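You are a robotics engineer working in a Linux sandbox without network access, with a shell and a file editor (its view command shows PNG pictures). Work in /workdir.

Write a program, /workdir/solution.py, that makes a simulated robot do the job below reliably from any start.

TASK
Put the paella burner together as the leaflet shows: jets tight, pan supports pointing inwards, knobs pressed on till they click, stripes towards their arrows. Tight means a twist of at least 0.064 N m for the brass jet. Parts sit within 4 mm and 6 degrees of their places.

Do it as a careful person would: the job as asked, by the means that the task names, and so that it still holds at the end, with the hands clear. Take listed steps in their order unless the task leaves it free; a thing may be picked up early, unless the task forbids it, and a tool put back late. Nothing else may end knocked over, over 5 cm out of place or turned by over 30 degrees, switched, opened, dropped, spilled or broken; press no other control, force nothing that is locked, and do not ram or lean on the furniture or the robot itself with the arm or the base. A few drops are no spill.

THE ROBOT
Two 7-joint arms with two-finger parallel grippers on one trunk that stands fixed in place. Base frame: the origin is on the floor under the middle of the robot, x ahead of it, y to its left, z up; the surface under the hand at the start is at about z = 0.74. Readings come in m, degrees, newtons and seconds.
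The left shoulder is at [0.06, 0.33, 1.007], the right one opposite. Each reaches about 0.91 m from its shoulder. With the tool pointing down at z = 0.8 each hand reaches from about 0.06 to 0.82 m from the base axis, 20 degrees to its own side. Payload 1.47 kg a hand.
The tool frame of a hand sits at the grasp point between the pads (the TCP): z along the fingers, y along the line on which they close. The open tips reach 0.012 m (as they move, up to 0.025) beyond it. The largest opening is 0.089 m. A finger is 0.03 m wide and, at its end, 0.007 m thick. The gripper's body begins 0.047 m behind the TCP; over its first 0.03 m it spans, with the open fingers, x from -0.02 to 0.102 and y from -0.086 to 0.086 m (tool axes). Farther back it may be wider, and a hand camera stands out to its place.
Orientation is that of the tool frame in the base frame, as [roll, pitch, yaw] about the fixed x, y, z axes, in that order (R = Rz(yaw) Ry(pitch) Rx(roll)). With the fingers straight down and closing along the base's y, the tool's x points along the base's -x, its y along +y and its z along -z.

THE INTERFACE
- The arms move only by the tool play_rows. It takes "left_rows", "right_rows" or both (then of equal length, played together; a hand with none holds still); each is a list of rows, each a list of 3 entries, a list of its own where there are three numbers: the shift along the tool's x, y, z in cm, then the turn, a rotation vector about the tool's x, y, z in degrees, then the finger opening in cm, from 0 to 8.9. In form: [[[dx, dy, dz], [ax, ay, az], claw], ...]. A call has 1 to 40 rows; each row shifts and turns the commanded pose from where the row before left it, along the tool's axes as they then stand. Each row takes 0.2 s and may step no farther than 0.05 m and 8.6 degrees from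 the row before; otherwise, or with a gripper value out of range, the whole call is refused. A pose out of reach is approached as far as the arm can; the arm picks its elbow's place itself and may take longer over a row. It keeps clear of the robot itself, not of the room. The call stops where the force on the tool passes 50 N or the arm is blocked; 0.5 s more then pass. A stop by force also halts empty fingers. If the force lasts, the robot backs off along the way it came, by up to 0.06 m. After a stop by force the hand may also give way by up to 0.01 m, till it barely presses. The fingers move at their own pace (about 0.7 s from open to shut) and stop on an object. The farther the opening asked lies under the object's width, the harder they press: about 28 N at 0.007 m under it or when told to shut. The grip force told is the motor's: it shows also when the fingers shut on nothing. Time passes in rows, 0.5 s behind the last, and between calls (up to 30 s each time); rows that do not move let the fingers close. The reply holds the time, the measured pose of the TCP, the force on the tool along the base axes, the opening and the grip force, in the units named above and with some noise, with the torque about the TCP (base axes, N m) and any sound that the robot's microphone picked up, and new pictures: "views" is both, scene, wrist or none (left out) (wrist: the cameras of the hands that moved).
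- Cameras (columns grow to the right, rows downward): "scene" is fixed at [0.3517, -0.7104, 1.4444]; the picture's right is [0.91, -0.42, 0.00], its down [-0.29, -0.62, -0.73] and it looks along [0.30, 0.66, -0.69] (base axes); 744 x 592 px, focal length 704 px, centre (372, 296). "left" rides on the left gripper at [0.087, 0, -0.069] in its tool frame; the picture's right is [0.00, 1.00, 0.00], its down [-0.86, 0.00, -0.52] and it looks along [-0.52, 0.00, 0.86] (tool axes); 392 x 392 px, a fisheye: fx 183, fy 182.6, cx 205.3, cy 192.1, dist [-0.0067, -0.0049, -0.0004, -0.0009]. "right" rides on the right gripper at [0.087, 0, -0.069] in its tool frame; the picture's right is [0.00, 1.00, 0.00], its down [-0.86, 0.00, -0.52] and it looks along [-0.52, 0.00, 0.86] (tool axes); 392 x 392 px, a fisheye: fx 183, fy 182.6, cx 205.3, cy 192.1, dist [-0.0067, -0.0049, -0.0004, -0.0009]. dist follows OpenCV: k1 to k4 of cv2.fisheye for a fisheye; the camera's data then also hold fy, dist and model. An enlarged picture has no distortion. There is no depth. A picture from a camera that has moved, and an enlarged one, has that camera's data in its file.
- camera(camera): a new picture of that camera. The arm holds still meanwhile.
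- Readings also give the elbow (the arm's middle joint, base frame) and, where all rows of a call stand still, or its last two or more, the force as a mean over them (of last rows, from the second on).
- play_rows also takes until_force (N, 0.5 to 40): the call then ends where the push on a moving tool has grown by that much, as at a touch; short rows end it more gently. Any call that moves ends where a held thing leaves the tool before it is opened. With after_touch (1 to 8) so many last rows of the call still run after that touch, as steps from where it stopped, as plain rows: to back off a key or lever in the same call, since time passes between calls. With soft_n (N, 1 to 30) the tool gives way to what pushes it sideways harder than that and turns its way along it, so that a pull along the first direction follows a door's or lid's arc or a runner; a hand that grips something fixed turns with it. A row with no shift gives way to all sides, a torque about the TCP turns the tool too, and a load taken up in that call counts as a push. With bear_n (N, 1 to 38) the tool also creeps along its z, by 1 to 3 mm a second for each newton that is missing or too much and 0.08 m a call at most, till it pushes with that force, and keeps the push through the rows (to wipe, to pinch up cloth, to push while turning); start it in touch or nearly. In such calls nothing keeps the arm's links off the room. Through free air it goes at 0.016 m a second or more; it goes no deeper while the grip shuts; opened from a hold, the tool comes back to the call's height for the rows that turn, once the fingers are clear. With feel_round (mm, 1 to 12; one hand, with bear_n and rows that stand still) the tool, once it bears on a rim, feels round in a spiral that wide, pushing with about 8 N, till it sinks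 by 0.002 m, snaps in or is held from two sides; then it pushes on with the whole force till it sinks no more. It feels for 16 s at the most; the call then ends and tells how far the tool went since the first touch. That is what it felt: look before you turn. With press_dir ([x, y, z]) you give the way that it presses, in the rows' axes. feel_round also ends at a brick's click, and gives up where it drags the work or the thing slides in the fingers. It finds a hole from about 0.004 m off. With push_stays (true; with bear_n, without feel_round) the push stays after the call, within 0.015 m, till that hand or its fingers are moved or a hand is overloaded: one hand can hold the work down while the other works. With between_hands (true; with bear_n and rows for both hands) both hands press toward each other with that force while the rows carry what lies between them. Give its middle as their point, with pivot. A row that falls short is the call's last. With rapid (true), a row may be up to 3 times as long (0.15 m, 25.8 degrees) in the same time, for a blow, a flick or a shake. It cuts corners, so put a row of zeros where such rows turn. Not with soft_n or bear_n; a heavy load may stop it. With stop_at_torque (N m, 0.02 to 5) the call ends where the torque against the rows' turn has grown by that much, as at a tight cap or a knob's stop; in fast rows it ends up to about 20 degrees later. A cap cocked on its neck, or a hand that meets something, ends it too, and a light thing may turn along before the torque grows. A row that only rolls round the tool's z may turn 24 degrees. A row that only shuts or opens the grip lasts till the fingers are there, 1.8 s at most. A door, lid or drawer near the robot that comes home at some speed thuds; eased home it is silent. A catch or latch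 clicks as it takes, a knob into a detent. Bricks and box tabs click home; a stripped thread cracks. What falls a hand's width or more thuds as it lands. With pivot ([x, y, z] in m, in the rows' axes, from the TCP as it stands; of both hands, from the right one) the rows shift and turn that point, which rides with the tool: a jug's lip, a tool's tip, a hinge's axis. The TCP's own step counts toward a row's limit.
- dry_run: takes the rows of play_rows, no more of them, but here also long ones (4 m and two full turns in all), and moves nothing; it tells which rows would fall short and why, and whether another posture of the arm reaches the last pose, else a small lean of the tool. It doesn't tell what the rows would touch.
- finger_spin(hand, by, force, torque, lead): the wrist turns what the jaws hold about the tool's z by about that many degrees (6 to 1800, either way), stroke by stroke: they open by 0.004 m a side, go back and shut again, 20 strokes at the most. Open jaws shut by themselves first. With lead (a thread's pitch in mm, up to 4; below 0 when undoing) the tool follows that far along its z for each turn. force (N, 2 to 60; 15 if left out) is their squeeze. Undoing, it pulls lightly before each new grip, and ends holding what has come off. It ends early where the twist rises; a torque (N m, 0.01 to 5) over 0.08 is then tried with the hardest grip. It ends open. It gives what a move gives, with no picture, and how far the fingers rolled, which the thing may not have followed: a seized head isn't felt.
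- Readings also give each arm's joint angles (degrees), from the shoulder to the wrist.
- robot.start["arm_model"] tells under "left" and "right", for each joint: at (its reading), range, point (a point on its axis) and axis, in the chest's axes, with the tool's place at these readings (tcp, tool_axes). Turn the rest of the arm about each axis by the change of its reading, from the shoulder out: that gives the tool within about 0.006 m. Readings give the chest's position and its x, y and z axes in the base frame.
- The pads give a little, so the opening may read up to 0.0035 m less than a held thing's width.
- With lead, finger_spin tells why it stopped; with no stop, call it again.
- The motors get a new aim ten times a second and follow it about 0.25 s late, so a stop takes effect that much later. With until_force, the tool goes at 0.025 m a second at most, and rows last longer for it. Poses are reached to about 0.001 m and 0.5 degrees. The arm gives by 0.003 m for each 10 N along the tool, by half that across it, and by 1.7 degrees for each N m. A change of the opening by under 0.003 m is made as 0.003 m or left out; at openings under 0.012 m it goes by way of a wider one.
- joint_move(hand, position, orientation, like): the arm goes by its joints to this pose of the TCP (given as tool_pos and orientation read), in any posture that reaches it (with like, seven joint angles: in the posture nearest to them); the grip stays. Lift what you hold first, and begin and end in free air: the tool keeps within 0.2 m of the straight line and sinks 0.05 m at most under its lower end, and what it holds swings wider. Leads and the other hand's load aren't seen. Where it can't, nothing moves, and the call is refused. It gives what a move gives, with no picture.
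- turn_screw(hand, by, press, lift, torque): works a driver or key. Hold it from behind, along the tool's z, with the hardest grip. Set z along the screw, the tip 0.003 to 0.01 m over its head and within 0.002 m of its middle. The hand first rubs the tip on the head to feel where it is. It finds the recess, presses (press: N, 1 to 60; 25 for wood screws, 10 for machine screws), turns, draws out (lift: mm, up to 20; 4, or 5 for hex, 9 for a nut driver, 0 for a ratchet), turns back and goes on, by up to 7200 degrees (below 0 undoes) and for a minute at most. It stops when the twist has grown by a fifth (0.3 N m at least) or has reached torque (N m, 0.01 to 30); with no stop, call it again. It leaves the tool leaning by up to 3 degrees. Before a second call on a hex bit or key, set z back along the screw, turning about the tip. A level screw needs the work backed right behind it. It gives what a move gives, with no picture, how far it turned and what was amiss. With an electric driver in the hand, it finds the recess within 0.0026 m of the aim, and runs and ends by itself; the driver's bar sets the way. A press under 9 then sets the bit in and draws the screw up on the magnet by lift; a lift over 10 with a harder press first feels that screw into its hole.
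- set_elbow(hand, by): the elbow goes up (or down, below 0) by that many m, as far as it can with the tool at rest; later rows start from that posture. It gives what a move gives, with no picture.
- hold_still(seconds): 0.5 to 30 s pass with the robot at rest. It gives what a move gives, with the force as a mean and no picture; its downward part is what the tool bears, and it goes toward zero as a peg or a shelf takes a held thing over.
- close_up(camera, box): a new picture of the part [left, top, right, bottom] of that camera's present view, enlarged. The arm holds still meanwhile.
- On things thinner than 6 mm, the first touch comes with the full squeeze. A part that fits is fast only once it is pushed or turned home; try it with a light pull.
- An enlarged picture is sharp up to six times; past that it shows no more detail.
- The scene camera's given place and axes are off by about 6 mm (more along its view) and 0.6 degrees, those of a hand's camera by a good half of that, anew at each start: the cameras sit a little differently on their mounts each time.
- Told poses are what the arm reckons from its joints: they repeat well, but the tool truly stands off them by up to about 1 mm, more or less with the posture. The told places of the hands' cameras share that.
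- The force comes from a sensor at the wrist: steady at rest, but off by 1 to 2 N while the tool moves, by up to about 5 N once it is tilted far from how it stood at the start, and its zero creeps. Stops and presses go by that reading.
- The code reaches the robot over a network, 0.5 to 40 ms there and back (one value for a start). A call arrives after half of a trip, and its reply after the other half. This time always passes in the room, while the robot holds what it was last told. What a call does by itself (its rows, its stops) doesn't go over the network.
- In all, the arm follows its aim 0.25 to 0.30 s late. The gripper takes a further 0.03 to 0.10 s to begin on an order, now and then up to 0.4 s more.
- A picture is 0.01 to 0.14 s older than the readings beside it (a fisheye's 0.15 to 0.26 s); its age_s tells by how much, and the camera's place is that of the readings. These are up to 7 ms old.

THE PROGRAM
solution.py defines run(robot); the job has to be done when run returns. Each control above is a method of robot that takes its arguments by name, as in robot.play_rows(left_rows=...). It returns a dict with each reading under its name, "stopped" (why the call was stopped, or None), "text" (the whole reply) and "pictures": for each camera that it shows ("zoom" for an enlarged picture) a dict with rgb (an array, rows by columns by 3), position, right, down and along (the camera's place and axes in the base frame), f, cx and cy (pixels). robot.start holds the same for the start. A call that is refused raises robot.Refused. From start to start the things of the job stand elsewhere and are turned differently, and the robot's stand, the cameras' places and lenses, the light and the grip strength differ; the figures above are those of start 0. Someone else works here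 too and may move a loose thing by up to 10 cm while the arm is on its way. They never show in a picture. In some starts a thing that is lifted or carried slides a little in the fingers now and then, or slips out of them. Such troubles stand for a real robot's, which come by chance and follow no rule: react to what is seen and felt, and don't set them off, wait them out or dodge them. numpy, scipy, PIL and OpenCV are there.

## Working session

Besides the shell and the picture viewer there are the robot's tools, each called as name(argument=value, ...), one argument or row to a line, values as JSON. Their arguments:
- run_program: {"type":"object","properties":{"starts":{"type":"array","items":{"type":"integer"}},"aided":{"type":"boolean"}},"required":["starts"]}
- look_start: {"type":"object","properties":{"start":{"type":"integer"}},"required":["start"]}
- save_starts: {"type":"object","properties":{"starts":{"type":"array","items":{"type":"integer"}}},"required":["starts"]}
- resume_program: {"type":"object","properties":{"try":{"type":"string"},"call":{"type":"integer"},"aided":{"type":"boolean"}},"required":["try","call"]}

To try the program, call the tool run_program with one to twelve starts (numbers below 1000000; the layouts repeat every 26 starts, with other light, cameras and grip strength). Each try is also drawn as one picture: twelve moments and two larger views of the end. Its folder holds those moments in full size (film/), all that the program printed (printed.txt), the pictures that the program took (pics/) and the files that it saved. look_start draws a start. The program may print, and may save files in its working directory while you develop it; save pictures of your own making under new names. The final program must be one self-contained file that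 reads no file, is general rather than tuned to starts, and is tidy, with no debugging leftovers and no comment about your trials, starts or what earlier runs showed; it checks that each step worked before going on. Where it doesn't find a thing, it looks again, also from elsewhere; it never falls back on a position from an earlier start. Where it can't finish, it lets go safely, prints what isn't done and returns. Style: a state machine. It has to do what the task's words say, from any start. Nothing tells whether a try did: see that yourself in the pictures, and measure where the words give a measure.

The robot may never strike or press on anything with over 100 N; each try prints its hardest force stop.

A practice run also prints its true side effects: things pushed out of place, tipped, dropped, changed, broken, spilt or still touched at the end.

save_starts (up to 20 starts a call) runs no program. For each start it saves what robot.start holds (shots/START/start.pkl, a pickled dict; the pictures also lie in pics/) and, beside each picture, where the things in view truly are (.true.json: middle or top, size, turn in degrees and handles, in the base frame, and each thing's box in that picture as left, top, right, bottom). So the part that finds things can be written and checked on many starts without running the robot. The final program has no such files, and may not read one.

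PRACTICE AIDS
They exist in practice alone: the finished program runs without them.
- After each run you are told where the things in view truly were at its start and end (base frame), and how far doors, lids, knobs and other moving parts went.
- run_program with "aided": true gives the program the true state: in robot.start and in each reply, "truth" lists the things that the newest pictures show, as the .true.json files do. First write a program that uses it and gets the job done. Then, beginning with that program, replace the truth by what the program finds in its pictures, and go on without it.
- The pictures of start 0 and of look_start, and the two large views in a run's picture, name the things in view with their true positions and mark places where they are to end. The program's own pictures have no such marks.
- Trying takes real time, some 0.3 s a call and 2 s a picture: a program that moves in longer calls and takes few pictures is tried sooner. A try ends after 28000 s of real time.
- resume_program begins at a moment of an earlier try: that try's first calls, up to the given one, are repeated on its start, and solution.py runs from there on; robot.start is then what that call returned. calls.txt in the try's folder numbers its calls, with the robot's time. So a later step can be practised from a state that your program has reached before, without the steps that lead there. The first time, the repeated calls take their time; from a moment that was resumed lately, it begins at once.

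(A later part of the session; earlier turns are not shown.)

View /workdir/v/a.png

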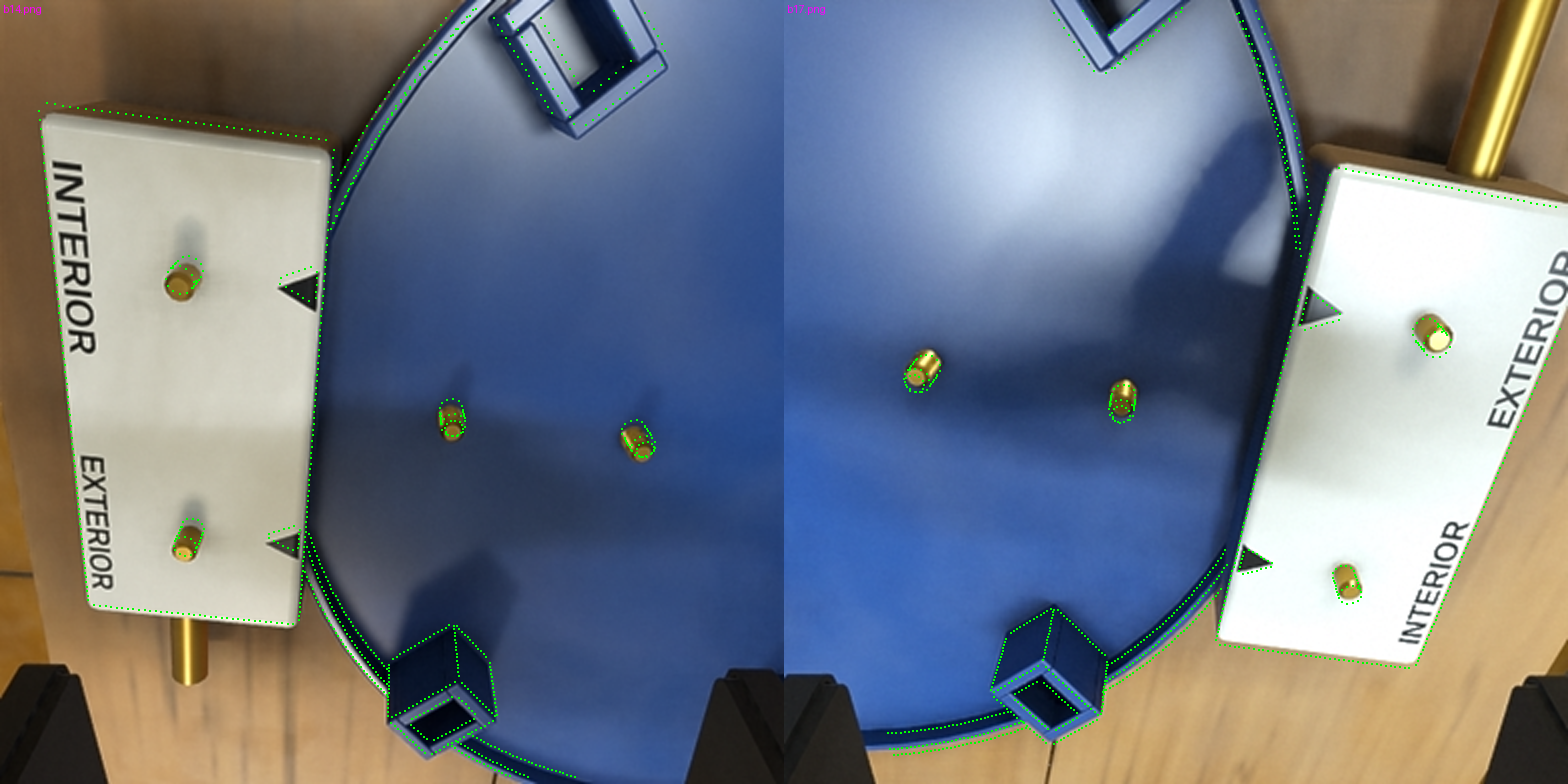

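```bash
cd /workdir; ls; ls src; cat src/a_geometry.py src/b_shapes.py
```

```text
dims.py
lg.py
mont.py
off.py
old
pics
runs
shots
show.sh
solution.py
src
start0
sv.py
truth.py
v
a_geometry.py
b_shapes.py
c_views.py
d_parts.py
dev.py
dev2.py
e_arm.py
z_rec.py
import contextlib
import functools

import cv2
import numpy as np
from scipy import ndimage
from scipy.spatial import ConvexHull
from scipy.spatial.transform import Rotation

# ----------------------------------------------------------------------------------------------
# Geometry. Lengths are in millimetres, angles in degrees, poses are 4 x 4 matrices.
# ----------------------------------------------------------------------------------------------

EX, EY, EZ = np.eye(3)


def unit(v):
    v = np.asarray(v, float)
    return v / np.maximum(np.linalg.norm(v, axis=-1, keepdims=True), 1e-12)


def wrap(angle):
    return (angle + 180.0) % 360.0 - 180.0


def heading(v):
    return float(np.degrees(np.arctan2(v[1], v[0])))


def toward(angle):
    return np.array([np.cos(np.radians(angle)), np.sin(np.radians(angle)), 0.0])


def angle_between(a, b):
    return float(np.degrees(np.arccos(np.clip(unit(a) @ unit(b), -1.0, 1.0))))


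def rotation(vector):
    return cv2.Rodrigues(np.radians(np.asarray(vector, float)))[0]


def rotation_vector(matrix):
    return Rotation.from_matrix(matrix).as_rotvec(degrees=True)


def pose(position=(0, 0, 0), turn=None):
    result = np.eye(4)
    result[:3, 3] = position
    if turn is not None:
        result[:3, :3] = turn
    return result


def shift(x=0.0, y=0.0, z=0.0):
    return pose((x, y, z))


def spin(axis, angle):
    return pose(turn=rotation(axis * angle))


def inverse(frame):
    return pose(-frame[:3, :3].T @ frame[:3, 3], frame[:3, :3].T)


def apply(frame, points):
    return np.asarray(points, float) @ frame[:3, :3].T + frame[:3, 3]


def swing(a, b):
    """The shortest rotation that takes direction a to direction b."""
    return rotation(unit(np.cross(a, b)) * angle_between(a, b))


def pointing_down(position, head, lean=0.0):
    """A tool pose with the camera towards `head`; a positive lean raises the camera's side."""
    return pose(position) @ spin(EZ, head) @ spin(EY, -lean) @ spin(EX, 180.0)


def split_turn(turn):
    """A tool orientation as a horizontal lean vector and the heading before that lean."""
    lean = swing(-EZ, turn[:, 2])
    return rotation_vector(lean), heading(lean.T @ turn[:, 0])


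def join_turn(lean, head):
    return rotation(lean) @ pointing_down((0, 0, 0), head)[:3, :3]


# ----------------------------------------------------------------------------------------------
# Shapes: unions of convex pieces, with the edges that they show to a camera.
# ----------------------------------------------------------------------------------------------

class Shape:
    """A rigid body in its own frame. It serves to match pictures and to keep clear of things."""

    def __init__(self):
        self.pieces = []        # (planes, centre, radius) of each convex piece
        self.corners = np.zeros((0, 3))
        self.lines = []         # straight edges as pairs of points
        self.lathes = []        # (frame, profile) of round pieces
        self.hoops = []         # (radius, tube radius, height) of bent tubes

    def _piece(self, corners):
        planes = np.unique(ConvexHull(corners).equations.round(5), axis=0)
        centre = (corners.min(0) + corners.max(0)) / 2
        self.pieces.append((planes, centre, np.linalg.norm(corners - centre, axis=1).max()))
        self.corners = np.vstack([self.corners, corners])

    def mark(self, corners, frame=np.eye(4)):
        """A flat, closed outline that has no body."""
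        corners = apply(frame, corners)
        self.lines += list(zip(corners, np.roll(corners, -1, 0)))
        return self

    def prism(self, outline, low, high, frame=np.eye(4), edges=True):
        below, above = (apply(frame, [(x, y, z) for x, y in outline]) for z in (low, high))
        self._piece(np.vstack([below, above]))
        if edges:
            self.mark(below).mark(above).lines.extend(zip(below, above))
        return self

    def box(self, x, y, z, frame=np.eye(4), edges=True):
        return self.prism([(x[0], y[0]), (x[1], y[0]), (x[1], y[1]), (x[0], y[1])], *z, frame, edges)

    def lathe(self, profile, frame=np.eye(4), edges=True, solid=True):
        """A round piece about z, from (radius, height) pairs in rising order."""
        profile = np.array(profile, float)
        around = np.radians(np.arange(0, 360, 360 / (16 if profile[:, 0].max() < 30 else 48)))
        for pair in zip(profile, profile[1:]) if solid else ():
            if pair[1][1] > pair[0][1]:
                self._piece(apply(frame, [(r * np.cos(a), r * np.sin(a), z) for r, z in pair for a in around]))
        if edges:
            self.lathes.append((frame, profile))
        return self

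    def hoop(self, radius, tube, height):
        section = [(tube * np.cos(a), tube * np.sin(a)) for a in np.radians(np.arange(0, 360, 45))]
        for a in range(0, 360, 15):
            self._piece(np.array([toward(b) * (radius + r) + EZ * (height + z)
                                  for b in (a, a + 15) for r, z in section]))
        self.hoops.append((radius, tube, height))
        return self

    def edges(self, eye, spacing):
        """Points and tangents along all edges and outlines as seen from `eye`, hidden or not."""
        lines, points, tangents = list(self.lines), [], []

        def circle(radius):
            count = max(12, int(2 * np.pi * radius / spacing))
            a = np.arange(count) * 2 * np.pi / count
            return np.c_[np.cos(a), np.sin(a), 0 * a], np.c_[-np.sin(a), np.cos(a), 0 * a]

        for frame, profile in self.lathes:
            seen_from = apply(inverse(frame), eye)
            for r, z in profile:
                out, along = circle(r)
                points.append(apply(frame, out * r + EZ * z))
                tangents.append(along @ frame[:3, :3].T)
            for (r0, z0), (r1, z1) in zip(profile, profile[1:]):
                if z1 - z0 > spacing:
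                    cosine = (r0 + (r1 - r0) * (seen_from[2] - z0) / (z1 - z0)) / max(np.hypot(*seen_from[:2]), 1e-6)
                    for side in (-1, 1) if abs(cosine) < 1 else ():
                        out = toward(heading(seen_from) + side * np.degrees(np.arccos(cosine)))
                        lines.append(apply(frame, [out * r0 + EZ * z0, out * r1 + EZ * z1]))
        for radius, tube, height in self.hoops:
            out, along = circle(radius)
            middle = out * radius + EZ * height
            across = unit(np.cross(along, eye - middle))
            points += [middle + tube * across, middle - tube * across]
            tangents += [along, along]
        for a, b in lines:
            length = np.linalg.norm(b - a)
            count = max(1, int(length / spacing))
            steps = (np.arange(count) + 0.5) / count
            inset = min(0.8 / max(length, 1e-6), 0.3)
            points.append(a + np.outer(inset + steps * (1 - 2 * inset), b - a))
            tangents.append(np.tile(unit(b - a), (count, 1)))
        return np.vstack(points), np.vstack(tangents)

    def hides(self, points, eye, swell=-0.25):
        """Which points this shape hides from `eye`, if it were thicker by `swell`."""
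        hidden = np.zeros(len(points), bool)
        rays = eye - points
        lengths = (rays ** 2).sum(1)
        for planes, centre, radius in self.pieces:
            closest = np.clip(((centre - points) * rays).sum(1) / lengths, 0, 1)
            miss = np.linalg.norm(points + closest[:, None] * rays - centre, axis=1)
            near = np.flatnonzero((miss < radius + 2 * max(swell, 0)) & ~hidden)
            if near.size:
                outside = points[near] @ planes[:, :3].T + planes[:, 3] - swell
                slope = rays[near] @ planes[:, :3].T
                crossing = -outside / np.where(np.abs(slope) < 1e-9, 1e-9, slope)
                enter = np.where(slope <= -1e-9, crossing, 0).max(1).clip(0)
                leave = np.where(slope > -1e-9, crossing, 1).min(1).clip(None, 1)
                hidden[near] = enter < leave
        return hidden

    def gap(self, points, limit=30.0):
        """About how near the points come to this shape (below 0 inside it), up to `limit`."""
        low, high = points.min(0), points.max(0)
        for planes, centre, radius in self.pieces:
            if np.linalg.norm(centre - np.clip(centre, low, high)) < radius + max(limit, 0):
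                near = points[((points - centre) ** 2).sum(1) < (radius + max(limit, 0)) ** 2]
                if len(near):
                    limit = min(limit, (near @ planes[:, :3].T + planes[:, 3]).max(1).min())
        return limit
```

```bash
cd /workdir; cat src/c_views.py src/d_parts.py
```

```text
# ----------------------------------------------------------------------------------------------
# Pictures, and fitting shapes to their edges.
# ----------------------------------------------------------------------------------------------

def sample(image, pixels):
    """Bilinear look-up at an array of pixels of any shape; zero outside the picture."""
    flat = np.asarray(pixels, np.float32).reshape(-1, 2)
    padded = np.vstack([flat, np.zeros((-len(flat) % 256, 2), np.float32)]).reshape(-1, 256, 2)
    values = cv2.remap(image, padded, None, cv2.INTER_LINEAR)
    return values.reshape(-1, *image.shape[2:])[:len(flat)].reshape(*pixels.shape[:-1], *image.shape[2:])


class View:
    """One undistorted picture with its camera and the things known to stand in its way."""

    def __init__(self, rgb, frame, focal, centre, blockers=()):
        self.rgb, self.frame, self.focal = np.asarray(rgb, np.float32), frame, focal
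        self.centre, self.size = np.asarray(centre, float), np.array(self.rgb.shape[1::-1])
        self.blockers = list(blockers)
        tone = np.log(cv2.GaussianBlur(self.rgb, (0, 0), 1.0) + 30.0)
        self.slope_x, self.slope_y = (cv2.Sobel(tone, cv2.CV_32F, *d, ksize=3) / 8 for d in ((1, 0), (0, 1)))
        xx, yy, xy = ((a * b).sum(2) for a, b in ((self.slope_x,) * 2, (self.slope_y,) * 2, (self.slope_x, self.slope_y)))
        self.faint = max(0.02, 2.2 * float(np.sqrt(np.percentile(xx + yy, 35))))
        self.grain = np.dstack([xx - yy, 2 * xy]) / (xx + yy + (2 * self.faint) ** 2)[..., None]

    @property
    def eye(self):
        return self.frame[:3, 3]

    def project(self, points, frame=None):
        local = apply(inverse(self.frame if frame is None else frame), points)
        return local[..., :2] / np.maximum(local[..., 2:], 1.0) * self.focal + self.centre

    def ray(self, pixels):
        flat = (np.asarray(pixels, float) - self.centre) / self.focal
        return np.concatenate([flat, np.ones_like(flat[..., :1])], -1) @ self.frame[:3, :3].T

    def on_level(self, pixels, height):
        rays = self.ray(pixels)
        return self.eye + rays * ((height - self.eye[2]) / np.minimum(rays[..., 2:], -1e-3))

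    def scale(self, point):
        """Pixels per millimetre at a point."""
        return self.focal / max(apply(inverse(self.frame), point)[2], 1.0)

    def shows(self, points, others=(), border=3):
        pixels = self.project(points)
        seen = ((pixels > border) & (pixels < self.size - 1 - border)).all(1)
        for shape, frame in [*self.blockers, *others]:
            back = inverse(frame)
            seen[seen] = ~shape.hides(apply(back, points[seen]), apply(back, self.eye), swell=1.0)
        return seen

    def outline(self, shape, frame, others=(), pixels_apart=5.0):
        """The visible edge points of a shape, in its own frame, and their normals in the picture."""
        eye = apply(inverse(frame), self.eye)
        middle = apply(frame, np.mean([centre for _, centre, _ in shape.pieces], 0))
        points, tangents = shape.edges(eye, pixels_apart / self.scale(middle))
        seen = np.linalg.norm(np.cross(tangents, unit(eye - points)), axis=1) > 0.3
        seen[seen] = self.shows(apply(frame, points[seen]), others)
        seen[seen] = ~shape.hides(points[seen], eye)
        points, tangents = points[seen], tangents[seen]
        along = unit(self.project(apply(frame, points + 0.1 * tangents)) - self.project(apply(frame, points)))
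        return points, along[:, ::-1] * (1, -1)

    def find_edges(self, pixels, normals, reach):
        """For each pixel, the offset along its normal to the likeliest edge, and that edge's weight."""
        offsets = np.arange(-reach - 1, reach + 1.01, 0.5)
        probes = pixels[:, None] + offsets[None, :, None] * normals[:, None]
        dx, dy = sample(self.slope_x, probes), sample(self.slope_y, probes)
        nx, ny = normals[:, 0, None, None], normals[:, 1, None, None]
        across = np.linalg.norm(dx * nx + dy * ny, axis=2)
        lengthwise = np.linalg.norm(dx * ny - dy * nx, axis=2)
        before, here, after = across[:, :-2], across[:, 1:-1], across[:, 2:]
        peaks = (here >= before) & (here > after) & (here > self.faint) & (here > 1.8 * lengthwise[:, 1:-1])
        merit = peaks * np.sqrt(here) * np.exp(-0.7 * (offsets[1:-1] / reach) ** 2)
        best = np.arange(len(pixels)), merit.argmax(1)
        bend = np.minimum(before[best] - 2 * here[best] + after[best], -1e-9)
        found = offsets[1:-1][best[1]] + 0.25 * np.clip((before[best] - after[best]) / bend, -1, 1)
        return found, peaks[best] * here[best] / (here[best] + 2 * self.faint)


def stitch(views, focal=520.0, size=680):
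    """Join views taken from one place into a single one that looks straight down."""
    frame = pose(views[0].eye, np.c_[-EY, -EX, -EZ])
    centre = np.full(2, (size - 1) / 2)
    grid = np.dstack([*np.meshgrid(*((np.arange(size) - centre[0]) / focal,) * 2), np.ones((size, size))])
    total, weights = np.zeros((size, size, 3)), np.zeros((size, size, 1))
    for view in views:
        pixels = view.project(apply(frame, 300.0 * grid))
        inside = np.clip(pixels, 0, view.size - 1)
        weight = np.minimum(inside, view.size - 1 - inside).min(2).clip(0, 12)
        weight = (weight + 0.01 / (1 + np.abs(pixels - inside).sum(2)))[..., None]
        total, weights = total + weight * sample(view.rgb, inside), weights + weight
    return View(total / weights, frame, focal, centre, views[0].blockers)


def nudged(frame, motion, pivot):
    """A pose after a small shift and turn (six numbers, in the base's axes) about a point."""
    return pose(pivot + motion[:3], rotation(motion[3:])) @ pose(-pivot) @ frame


def middle_of(shape, frame):
    return apply(frame, np.mean([centre for _, centre, _ in shape.pieces], 0))


def agreement(views, shape, frame, others=(), tolerance=0.5):
    """The share of a shape's visible edges that the pictures bear out, and the number of points tried."""
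    hits = []
    for view in views:
        points, normals = view.outline(shape, frame, others)
        if len(points):
            slack = max(1.2, tolerance * view.scale(middle_of(shape, frame)))
            found, weight = view.find_edges(view.project(apply(frame, points)), normals, slack)
            hits += list((weight > 0) & (np.abs(found) <= slack))
    return (float(np.mean(hits)) if len(hits) >= 12 else 0.0), len(hits)


def search(view, shape, frames, span, others=(), step=None):
    """Slide each trial pose over a level square of half-width `span`; (score, pose) pairs, best first."""
    scale = view.scale(middle_of(shape, frames[0]))
    step = step or max(1.5 / scale, span / 12)
    grain = cv2.GaussianBlur(view.grain, (0, 0), max(0.7, 0.6 * step * scale))
    line = np.arange(-span, span + step / 2, step)
    shifts = np.array([(x, y, 0.0) for x in line for y in line])
    results = []
    for frame in frames:
        points, normals = view.outline(shape, frame, others, pixels_apart=max(3.0, 1.2 * scale))
        if len(points) >= 12:
            keep = slice(None, None, 1 + len(points) // 250)
            points, normals = apply(frame, points[keep]), normals[keep]
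            wanted = np.c_[normals[:, 0] ** 2 - normals[:, 1] ** 2, 2 * normals[:, 0] * normals[:, 1]]
            scores = (sample(grain, view.project(points[None] + shifts[:, None])) * wanted).sum((1, 2))
            results.append((scores.max() / (len(points) + 8), pose(shifts[scores.argmax()]) @ frame))
    return sorted(results, key=lambda result: -result[0])


def refine(views, shape, frame, freedom, others=(), reaches=(2.5, 1.5, 0.9, 0.6, 0.5)):
    """Move a pose onto the edges seen. Each row of `freedom` is a motion, as large as is to be expected."""
    freedom, total = np.asarray(freedom, float), np.zeros(len(freedom))
    for reach in reaches:
        pivot = middle_of(shape, frame)
        slopes, misses, weights = [], [], []
        for view in views:
            points, normals = view.outline(shape, frame, others, pixels_apart=4.0)
            if len(points):
                scale = view.scale(pivot)
                pixels = view.project(apply(frame, points))
                found, weight = view.find_edges(pixels, normals, max(1.5, reach * scale))
                moved = [view.project(apply(nudged(frame, 0.01 * motion, pivot), points)) for motion in freedom]
                slopes.append(np.stack([((m - pixels) * normals).sum(1) * 100 / scale for m in moved], 1))
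                misses.append(found / scale)
                weights.append(weight)
        if not slopes:
            break
        step = robust_step(np.vstack(slopes), np.concatenate(misses), np.concatenate(weights), total, reach)
        total += step
        frame = nudged(frame, step @ freedom, pivot)
    return frame


def robust_step(slopes, misses, weights, total, reach):
    """The least-squares step that ignores stray edges and is drawn gently towards the first guess."""
    step = np.zeros(slopes.shape[1])
    for width in np.array([1.0, 0.6, 0.4, 0.3, 0.3]) * reach:
        weight = weights / (1 + ((misses - slopes @ step) / width) ** 2) ** 2
        step = np.linalg.solve(slopes.T @ (slopes * weight[:, None]) + np.eye(len(step)),
                               slopes.T @ (weight * misses) - total)
    return step


def calibrate(views, guesses, shape):
    """Find a fixed shape's pose and the error in the camera's mounting, from views from several sides."""
    body_freedom = np.diag([5.0, 5.0, 0.3, 0.0, 0.0, 2.0])
    mount_freedom = np.diag([4.0, 4.0, 4.0, 0.5, 0.5, 0.5])
    frame, mount, total, told = guesses[0], np.eye(4), np.zeros(12), [view.frame for view in views]

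    def remount(motion):
        return mount @ pose(motion[:3], rotation(motion[3:]))

    for round_, reach in enumerate((12.0, 6.0, 2.0, 1.2, 0.8, 0.6, 0.5)):
        slopes, misses, weights = [], [], []
        for view, guess, camera in zip(views, guesses, told):
            points, normals = view.outline(shape, frame)
            world, scale = apply(frame, points), view.scale(frame[:3, 3])
            pixels = view.project(world)
            if round_ < 2:
                found = ((view.project(apply(guess, points), camera) - pixels) * normals).sum(1)
                weight = np.ones(len(found))
            else:
                found, weight = view.find_edges(pixels, normals, max(1.5, reach * scale))
            moved = [view.project(apply(nudged(frame, 0.01 * m, frame[:3, 3]), points)) for m in body_freedom]
            moved += [view.project(world, camera @ remount(0.01 * m)) for m in mount_freedom]
            slopes.append(np.stack([((m - pixels) * normals).sum(1) * 100 / scale for m in moved], 1))
            misses.append(found / scale)
            weights.append(weight)
        step = robust_step(np.vstack(slopes), np.concatenate(misses), np.concatenate(weights), total, reach)
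        total += step
        frame, mount = nudged(frame, step[:6] @ body_freedom, frame[:3, 3]), remount(step[6:] @ mount_freedom)
        for view, camera in zip(views, told):
            view.frame = camera @ mount
    return frame, mount


# ----------------------------------------------------------------------------------------------
# The burner kit. The stand's origin is on the table under the dish's middle, its x axis points
# away from the valve block. A part's origin is on its underside, its z axis is up when fitted.
# ----------------------------------------------------------------------------------------------

TABLE_LEVEL = 740.0
BOARD_THICKNESS = 10.0
DISH_FLOOR, STUD_TOP, BLOCK_TOP, SPINDLE_TOP, SOCKET_TOP, RING_BED = 20.0, 31.0, 37.0, 45.5, 44.0, 44.0
RING_RADIUS = {"small ring": 45.0, "large ring": 92.0}
STUDS = [shift(-45.0, 0, DISH_FLOOR), shift(-92.0, 0, DISH_FLOOR)]
SPINDLES = [shift(-153.0, y, BLOCK_TOP) for y in (32.0, -32.0)]
SOCKETS = [spin(EZ, angle) @ shift(117.0, 0, DISH_FLOOR) for angle in (45, -45, 135, -135)]


def stand_shape():
    shape = Shape().lathe([(134.6, 8), (134.6, DISH_FLOOR)], edges=False)
    shape.lathe([(134.6, 26.5)], solid=False).lathe([(131.7, DISH_FLOOR), (131.7, 26.7)], solid=False)
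    for a in range(0, 360, 15):
        shape.prism([toward(b)[:2] * r for b in (a, a + 15) for r in (133, 134.6)], 8, 26.5, edges=False)
    shape.box((-180.8, -125.1), (-59.8, 59.8), (0, BLOCK_TOP), edges=False)
    shape.mark([(-180.8, -59.8, 37), (-125.1, -59.8, 37), (-125.1, 59.8, 37), (-180.8, 59.8, 37)])
    shape.box((-159, -147), (-90, -59), (16, 30), edges=False)
    for stud in STUDS:
        shape.lathe([(2.9, 0), (2.9, 9.2), (2.1, STUD_TOP - DISH_FLOOR)], stud)
    for spindle in SPINDLES:
        shape.lathe([(2.7, 0), (2.7, SPINDLE_TOP - BLOCK_TOP)], spindle)
        shape.mark([(17.5, 0, 0.2), (26.4, -4.3, 0.2), (26.4, 4.3, 0.2)], spindle)
    for socket in SOCKETS:
        shape.box((-12.2, 12.2), (-9.2, 9.2), (0, 24), socket)
        shape.mark([(-8.3, -5.2, 24), (8.3, -5.2, 24), (8.3, 5.2, 24), (-8.3, 5.2, 24)], socket)
    for radius, angle in ((45, 50), (45, -50), (92, 75), (92, -75)):
        saddle = spin(EZ, angle) @ shift(x=radius)
        shape.box((-15.8, 15.8), (-4.6, 4.6), (DISH_FLOOR, 43.5), saddle)
        for s in (1, -1):
            shape.prism([(s * 11.2, 43.5), (s * 15.8, 43.5), (s * 15.8, 57), (s * 11.2, 52.3)], -4.6, 4.6,
                        saddle @ spin(EX, 90))
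    return shape


def ring_shape(radius):
    """The brass block lies towards -x, with its hole underneath."""
    return Shape().hoop(radius, 9.0, 9.0).box((-radius - 11.8, -radius + 11.8), (-19, 19), (0, 22))


def collar_shape():
    shape = Shape().lathe([(12, 0), (12, 24)])
    return shape.lathe([(8.7, 0)], solid=False).lathe([(8.7, 24)], solid=False)


def knob_shape():
    """The stripe lies towards +x."""
    shape = Shape().lathe([(15, 0), (15, 9)]).box((-14, 14), (-4.8, 4.8), (9, 24))
    return shape.mark([(1.8, -1.65, 24.1), (13.7, -1.65, 24.1), (13.7, 1.65, 24.1), (1.8, 1.65, 24.1)])


def support_shape():
    """The arm points towards -x."""
    shape = Shape().box((-7.7, 7.7), (-4.7, 4.7), (0, 76))
    return shape.prism([(-7.7, 56), (-7.7, 75.7), (-55.5, 75), (-55.5, 65.5)], -4.7, 4.7, spin(EX, 90))


SHAPES = {
    "stand": stand_shape(),
    "jet": Shape().lathe([(7.8, 0), (7.8, 20), (4.75, 22), (4.75, 32.3), (3.4, 34)]),
    "collar": collar_shape(),
    "small ring": ring_shape(RING_RADIUS["small ring"]),
    "large ring": ring_shape(RING_RADIUS["large ring"]),
    "support": support_shape(),
    "knob": knob_shape(),
    "holder": Shape().box((-12.5, 12.5), (-9.5, 9.5), (0, 30)),
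    "board": Shape().box((-160, 160), (-135, 135), (0, BOARD_THICKNESS)),
}


# ----------------------------------------------------------------------------------------------
# The gripper, in the tool frame.
# ----------------------------------------------------------------------------------------------

CAMERA = shift(87.0, 0.0, -69.0) @ spin(EY, -31.1) @ spin(EZ, 90.0)
PAD_HALF_WIDTH = 15.5


def tip_length(opening):
    """How far the finger tips reach beyond the grasp point."""
    return 12.0 + 55.0 * (np.sqrt(1 - ((opening - 18.0) / 110.0) ** 2) - 0.7644)


@functools.lru_cache(maxsize=64)
def gripper_shape(opening, camera=False):
    half, tip = opening / 2, tip_length(opening)
    shape = Shape()
    for s in (1, -1):
        shape.box((-PAD_HALF_WIDTH, PAD_HALF_WIDTH), (s * half, s * (half + 7)), (tip - 38, tip))
        shape.box((-8, 8), (s * (half + 7), s * (half + 14.5)), (tip - 40, tip - 7))
        link = [(half + 3, tip - 40), (half + 16, tip - 38), (half + 43, tip - 70), (half + 43, tip - 84), (20, -85)]
        shape.prism([(s * y, z) for y, z in link], -11, 11, pose(turn=np.c_[EY, EZ, EX]))
    shape.prism([(-22, -47), (22, -47), (38, -150), (-38, -150)], -52, 52, spin(EX, 90))
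    shape.box((-55, -33), (-25, 25), (-120, -80))
    if camera:
        shape.prism([(72, -75), (92, -63), (108, -86), (88, -98)], -13, 13, spin(EX, 90))
    return shape
```

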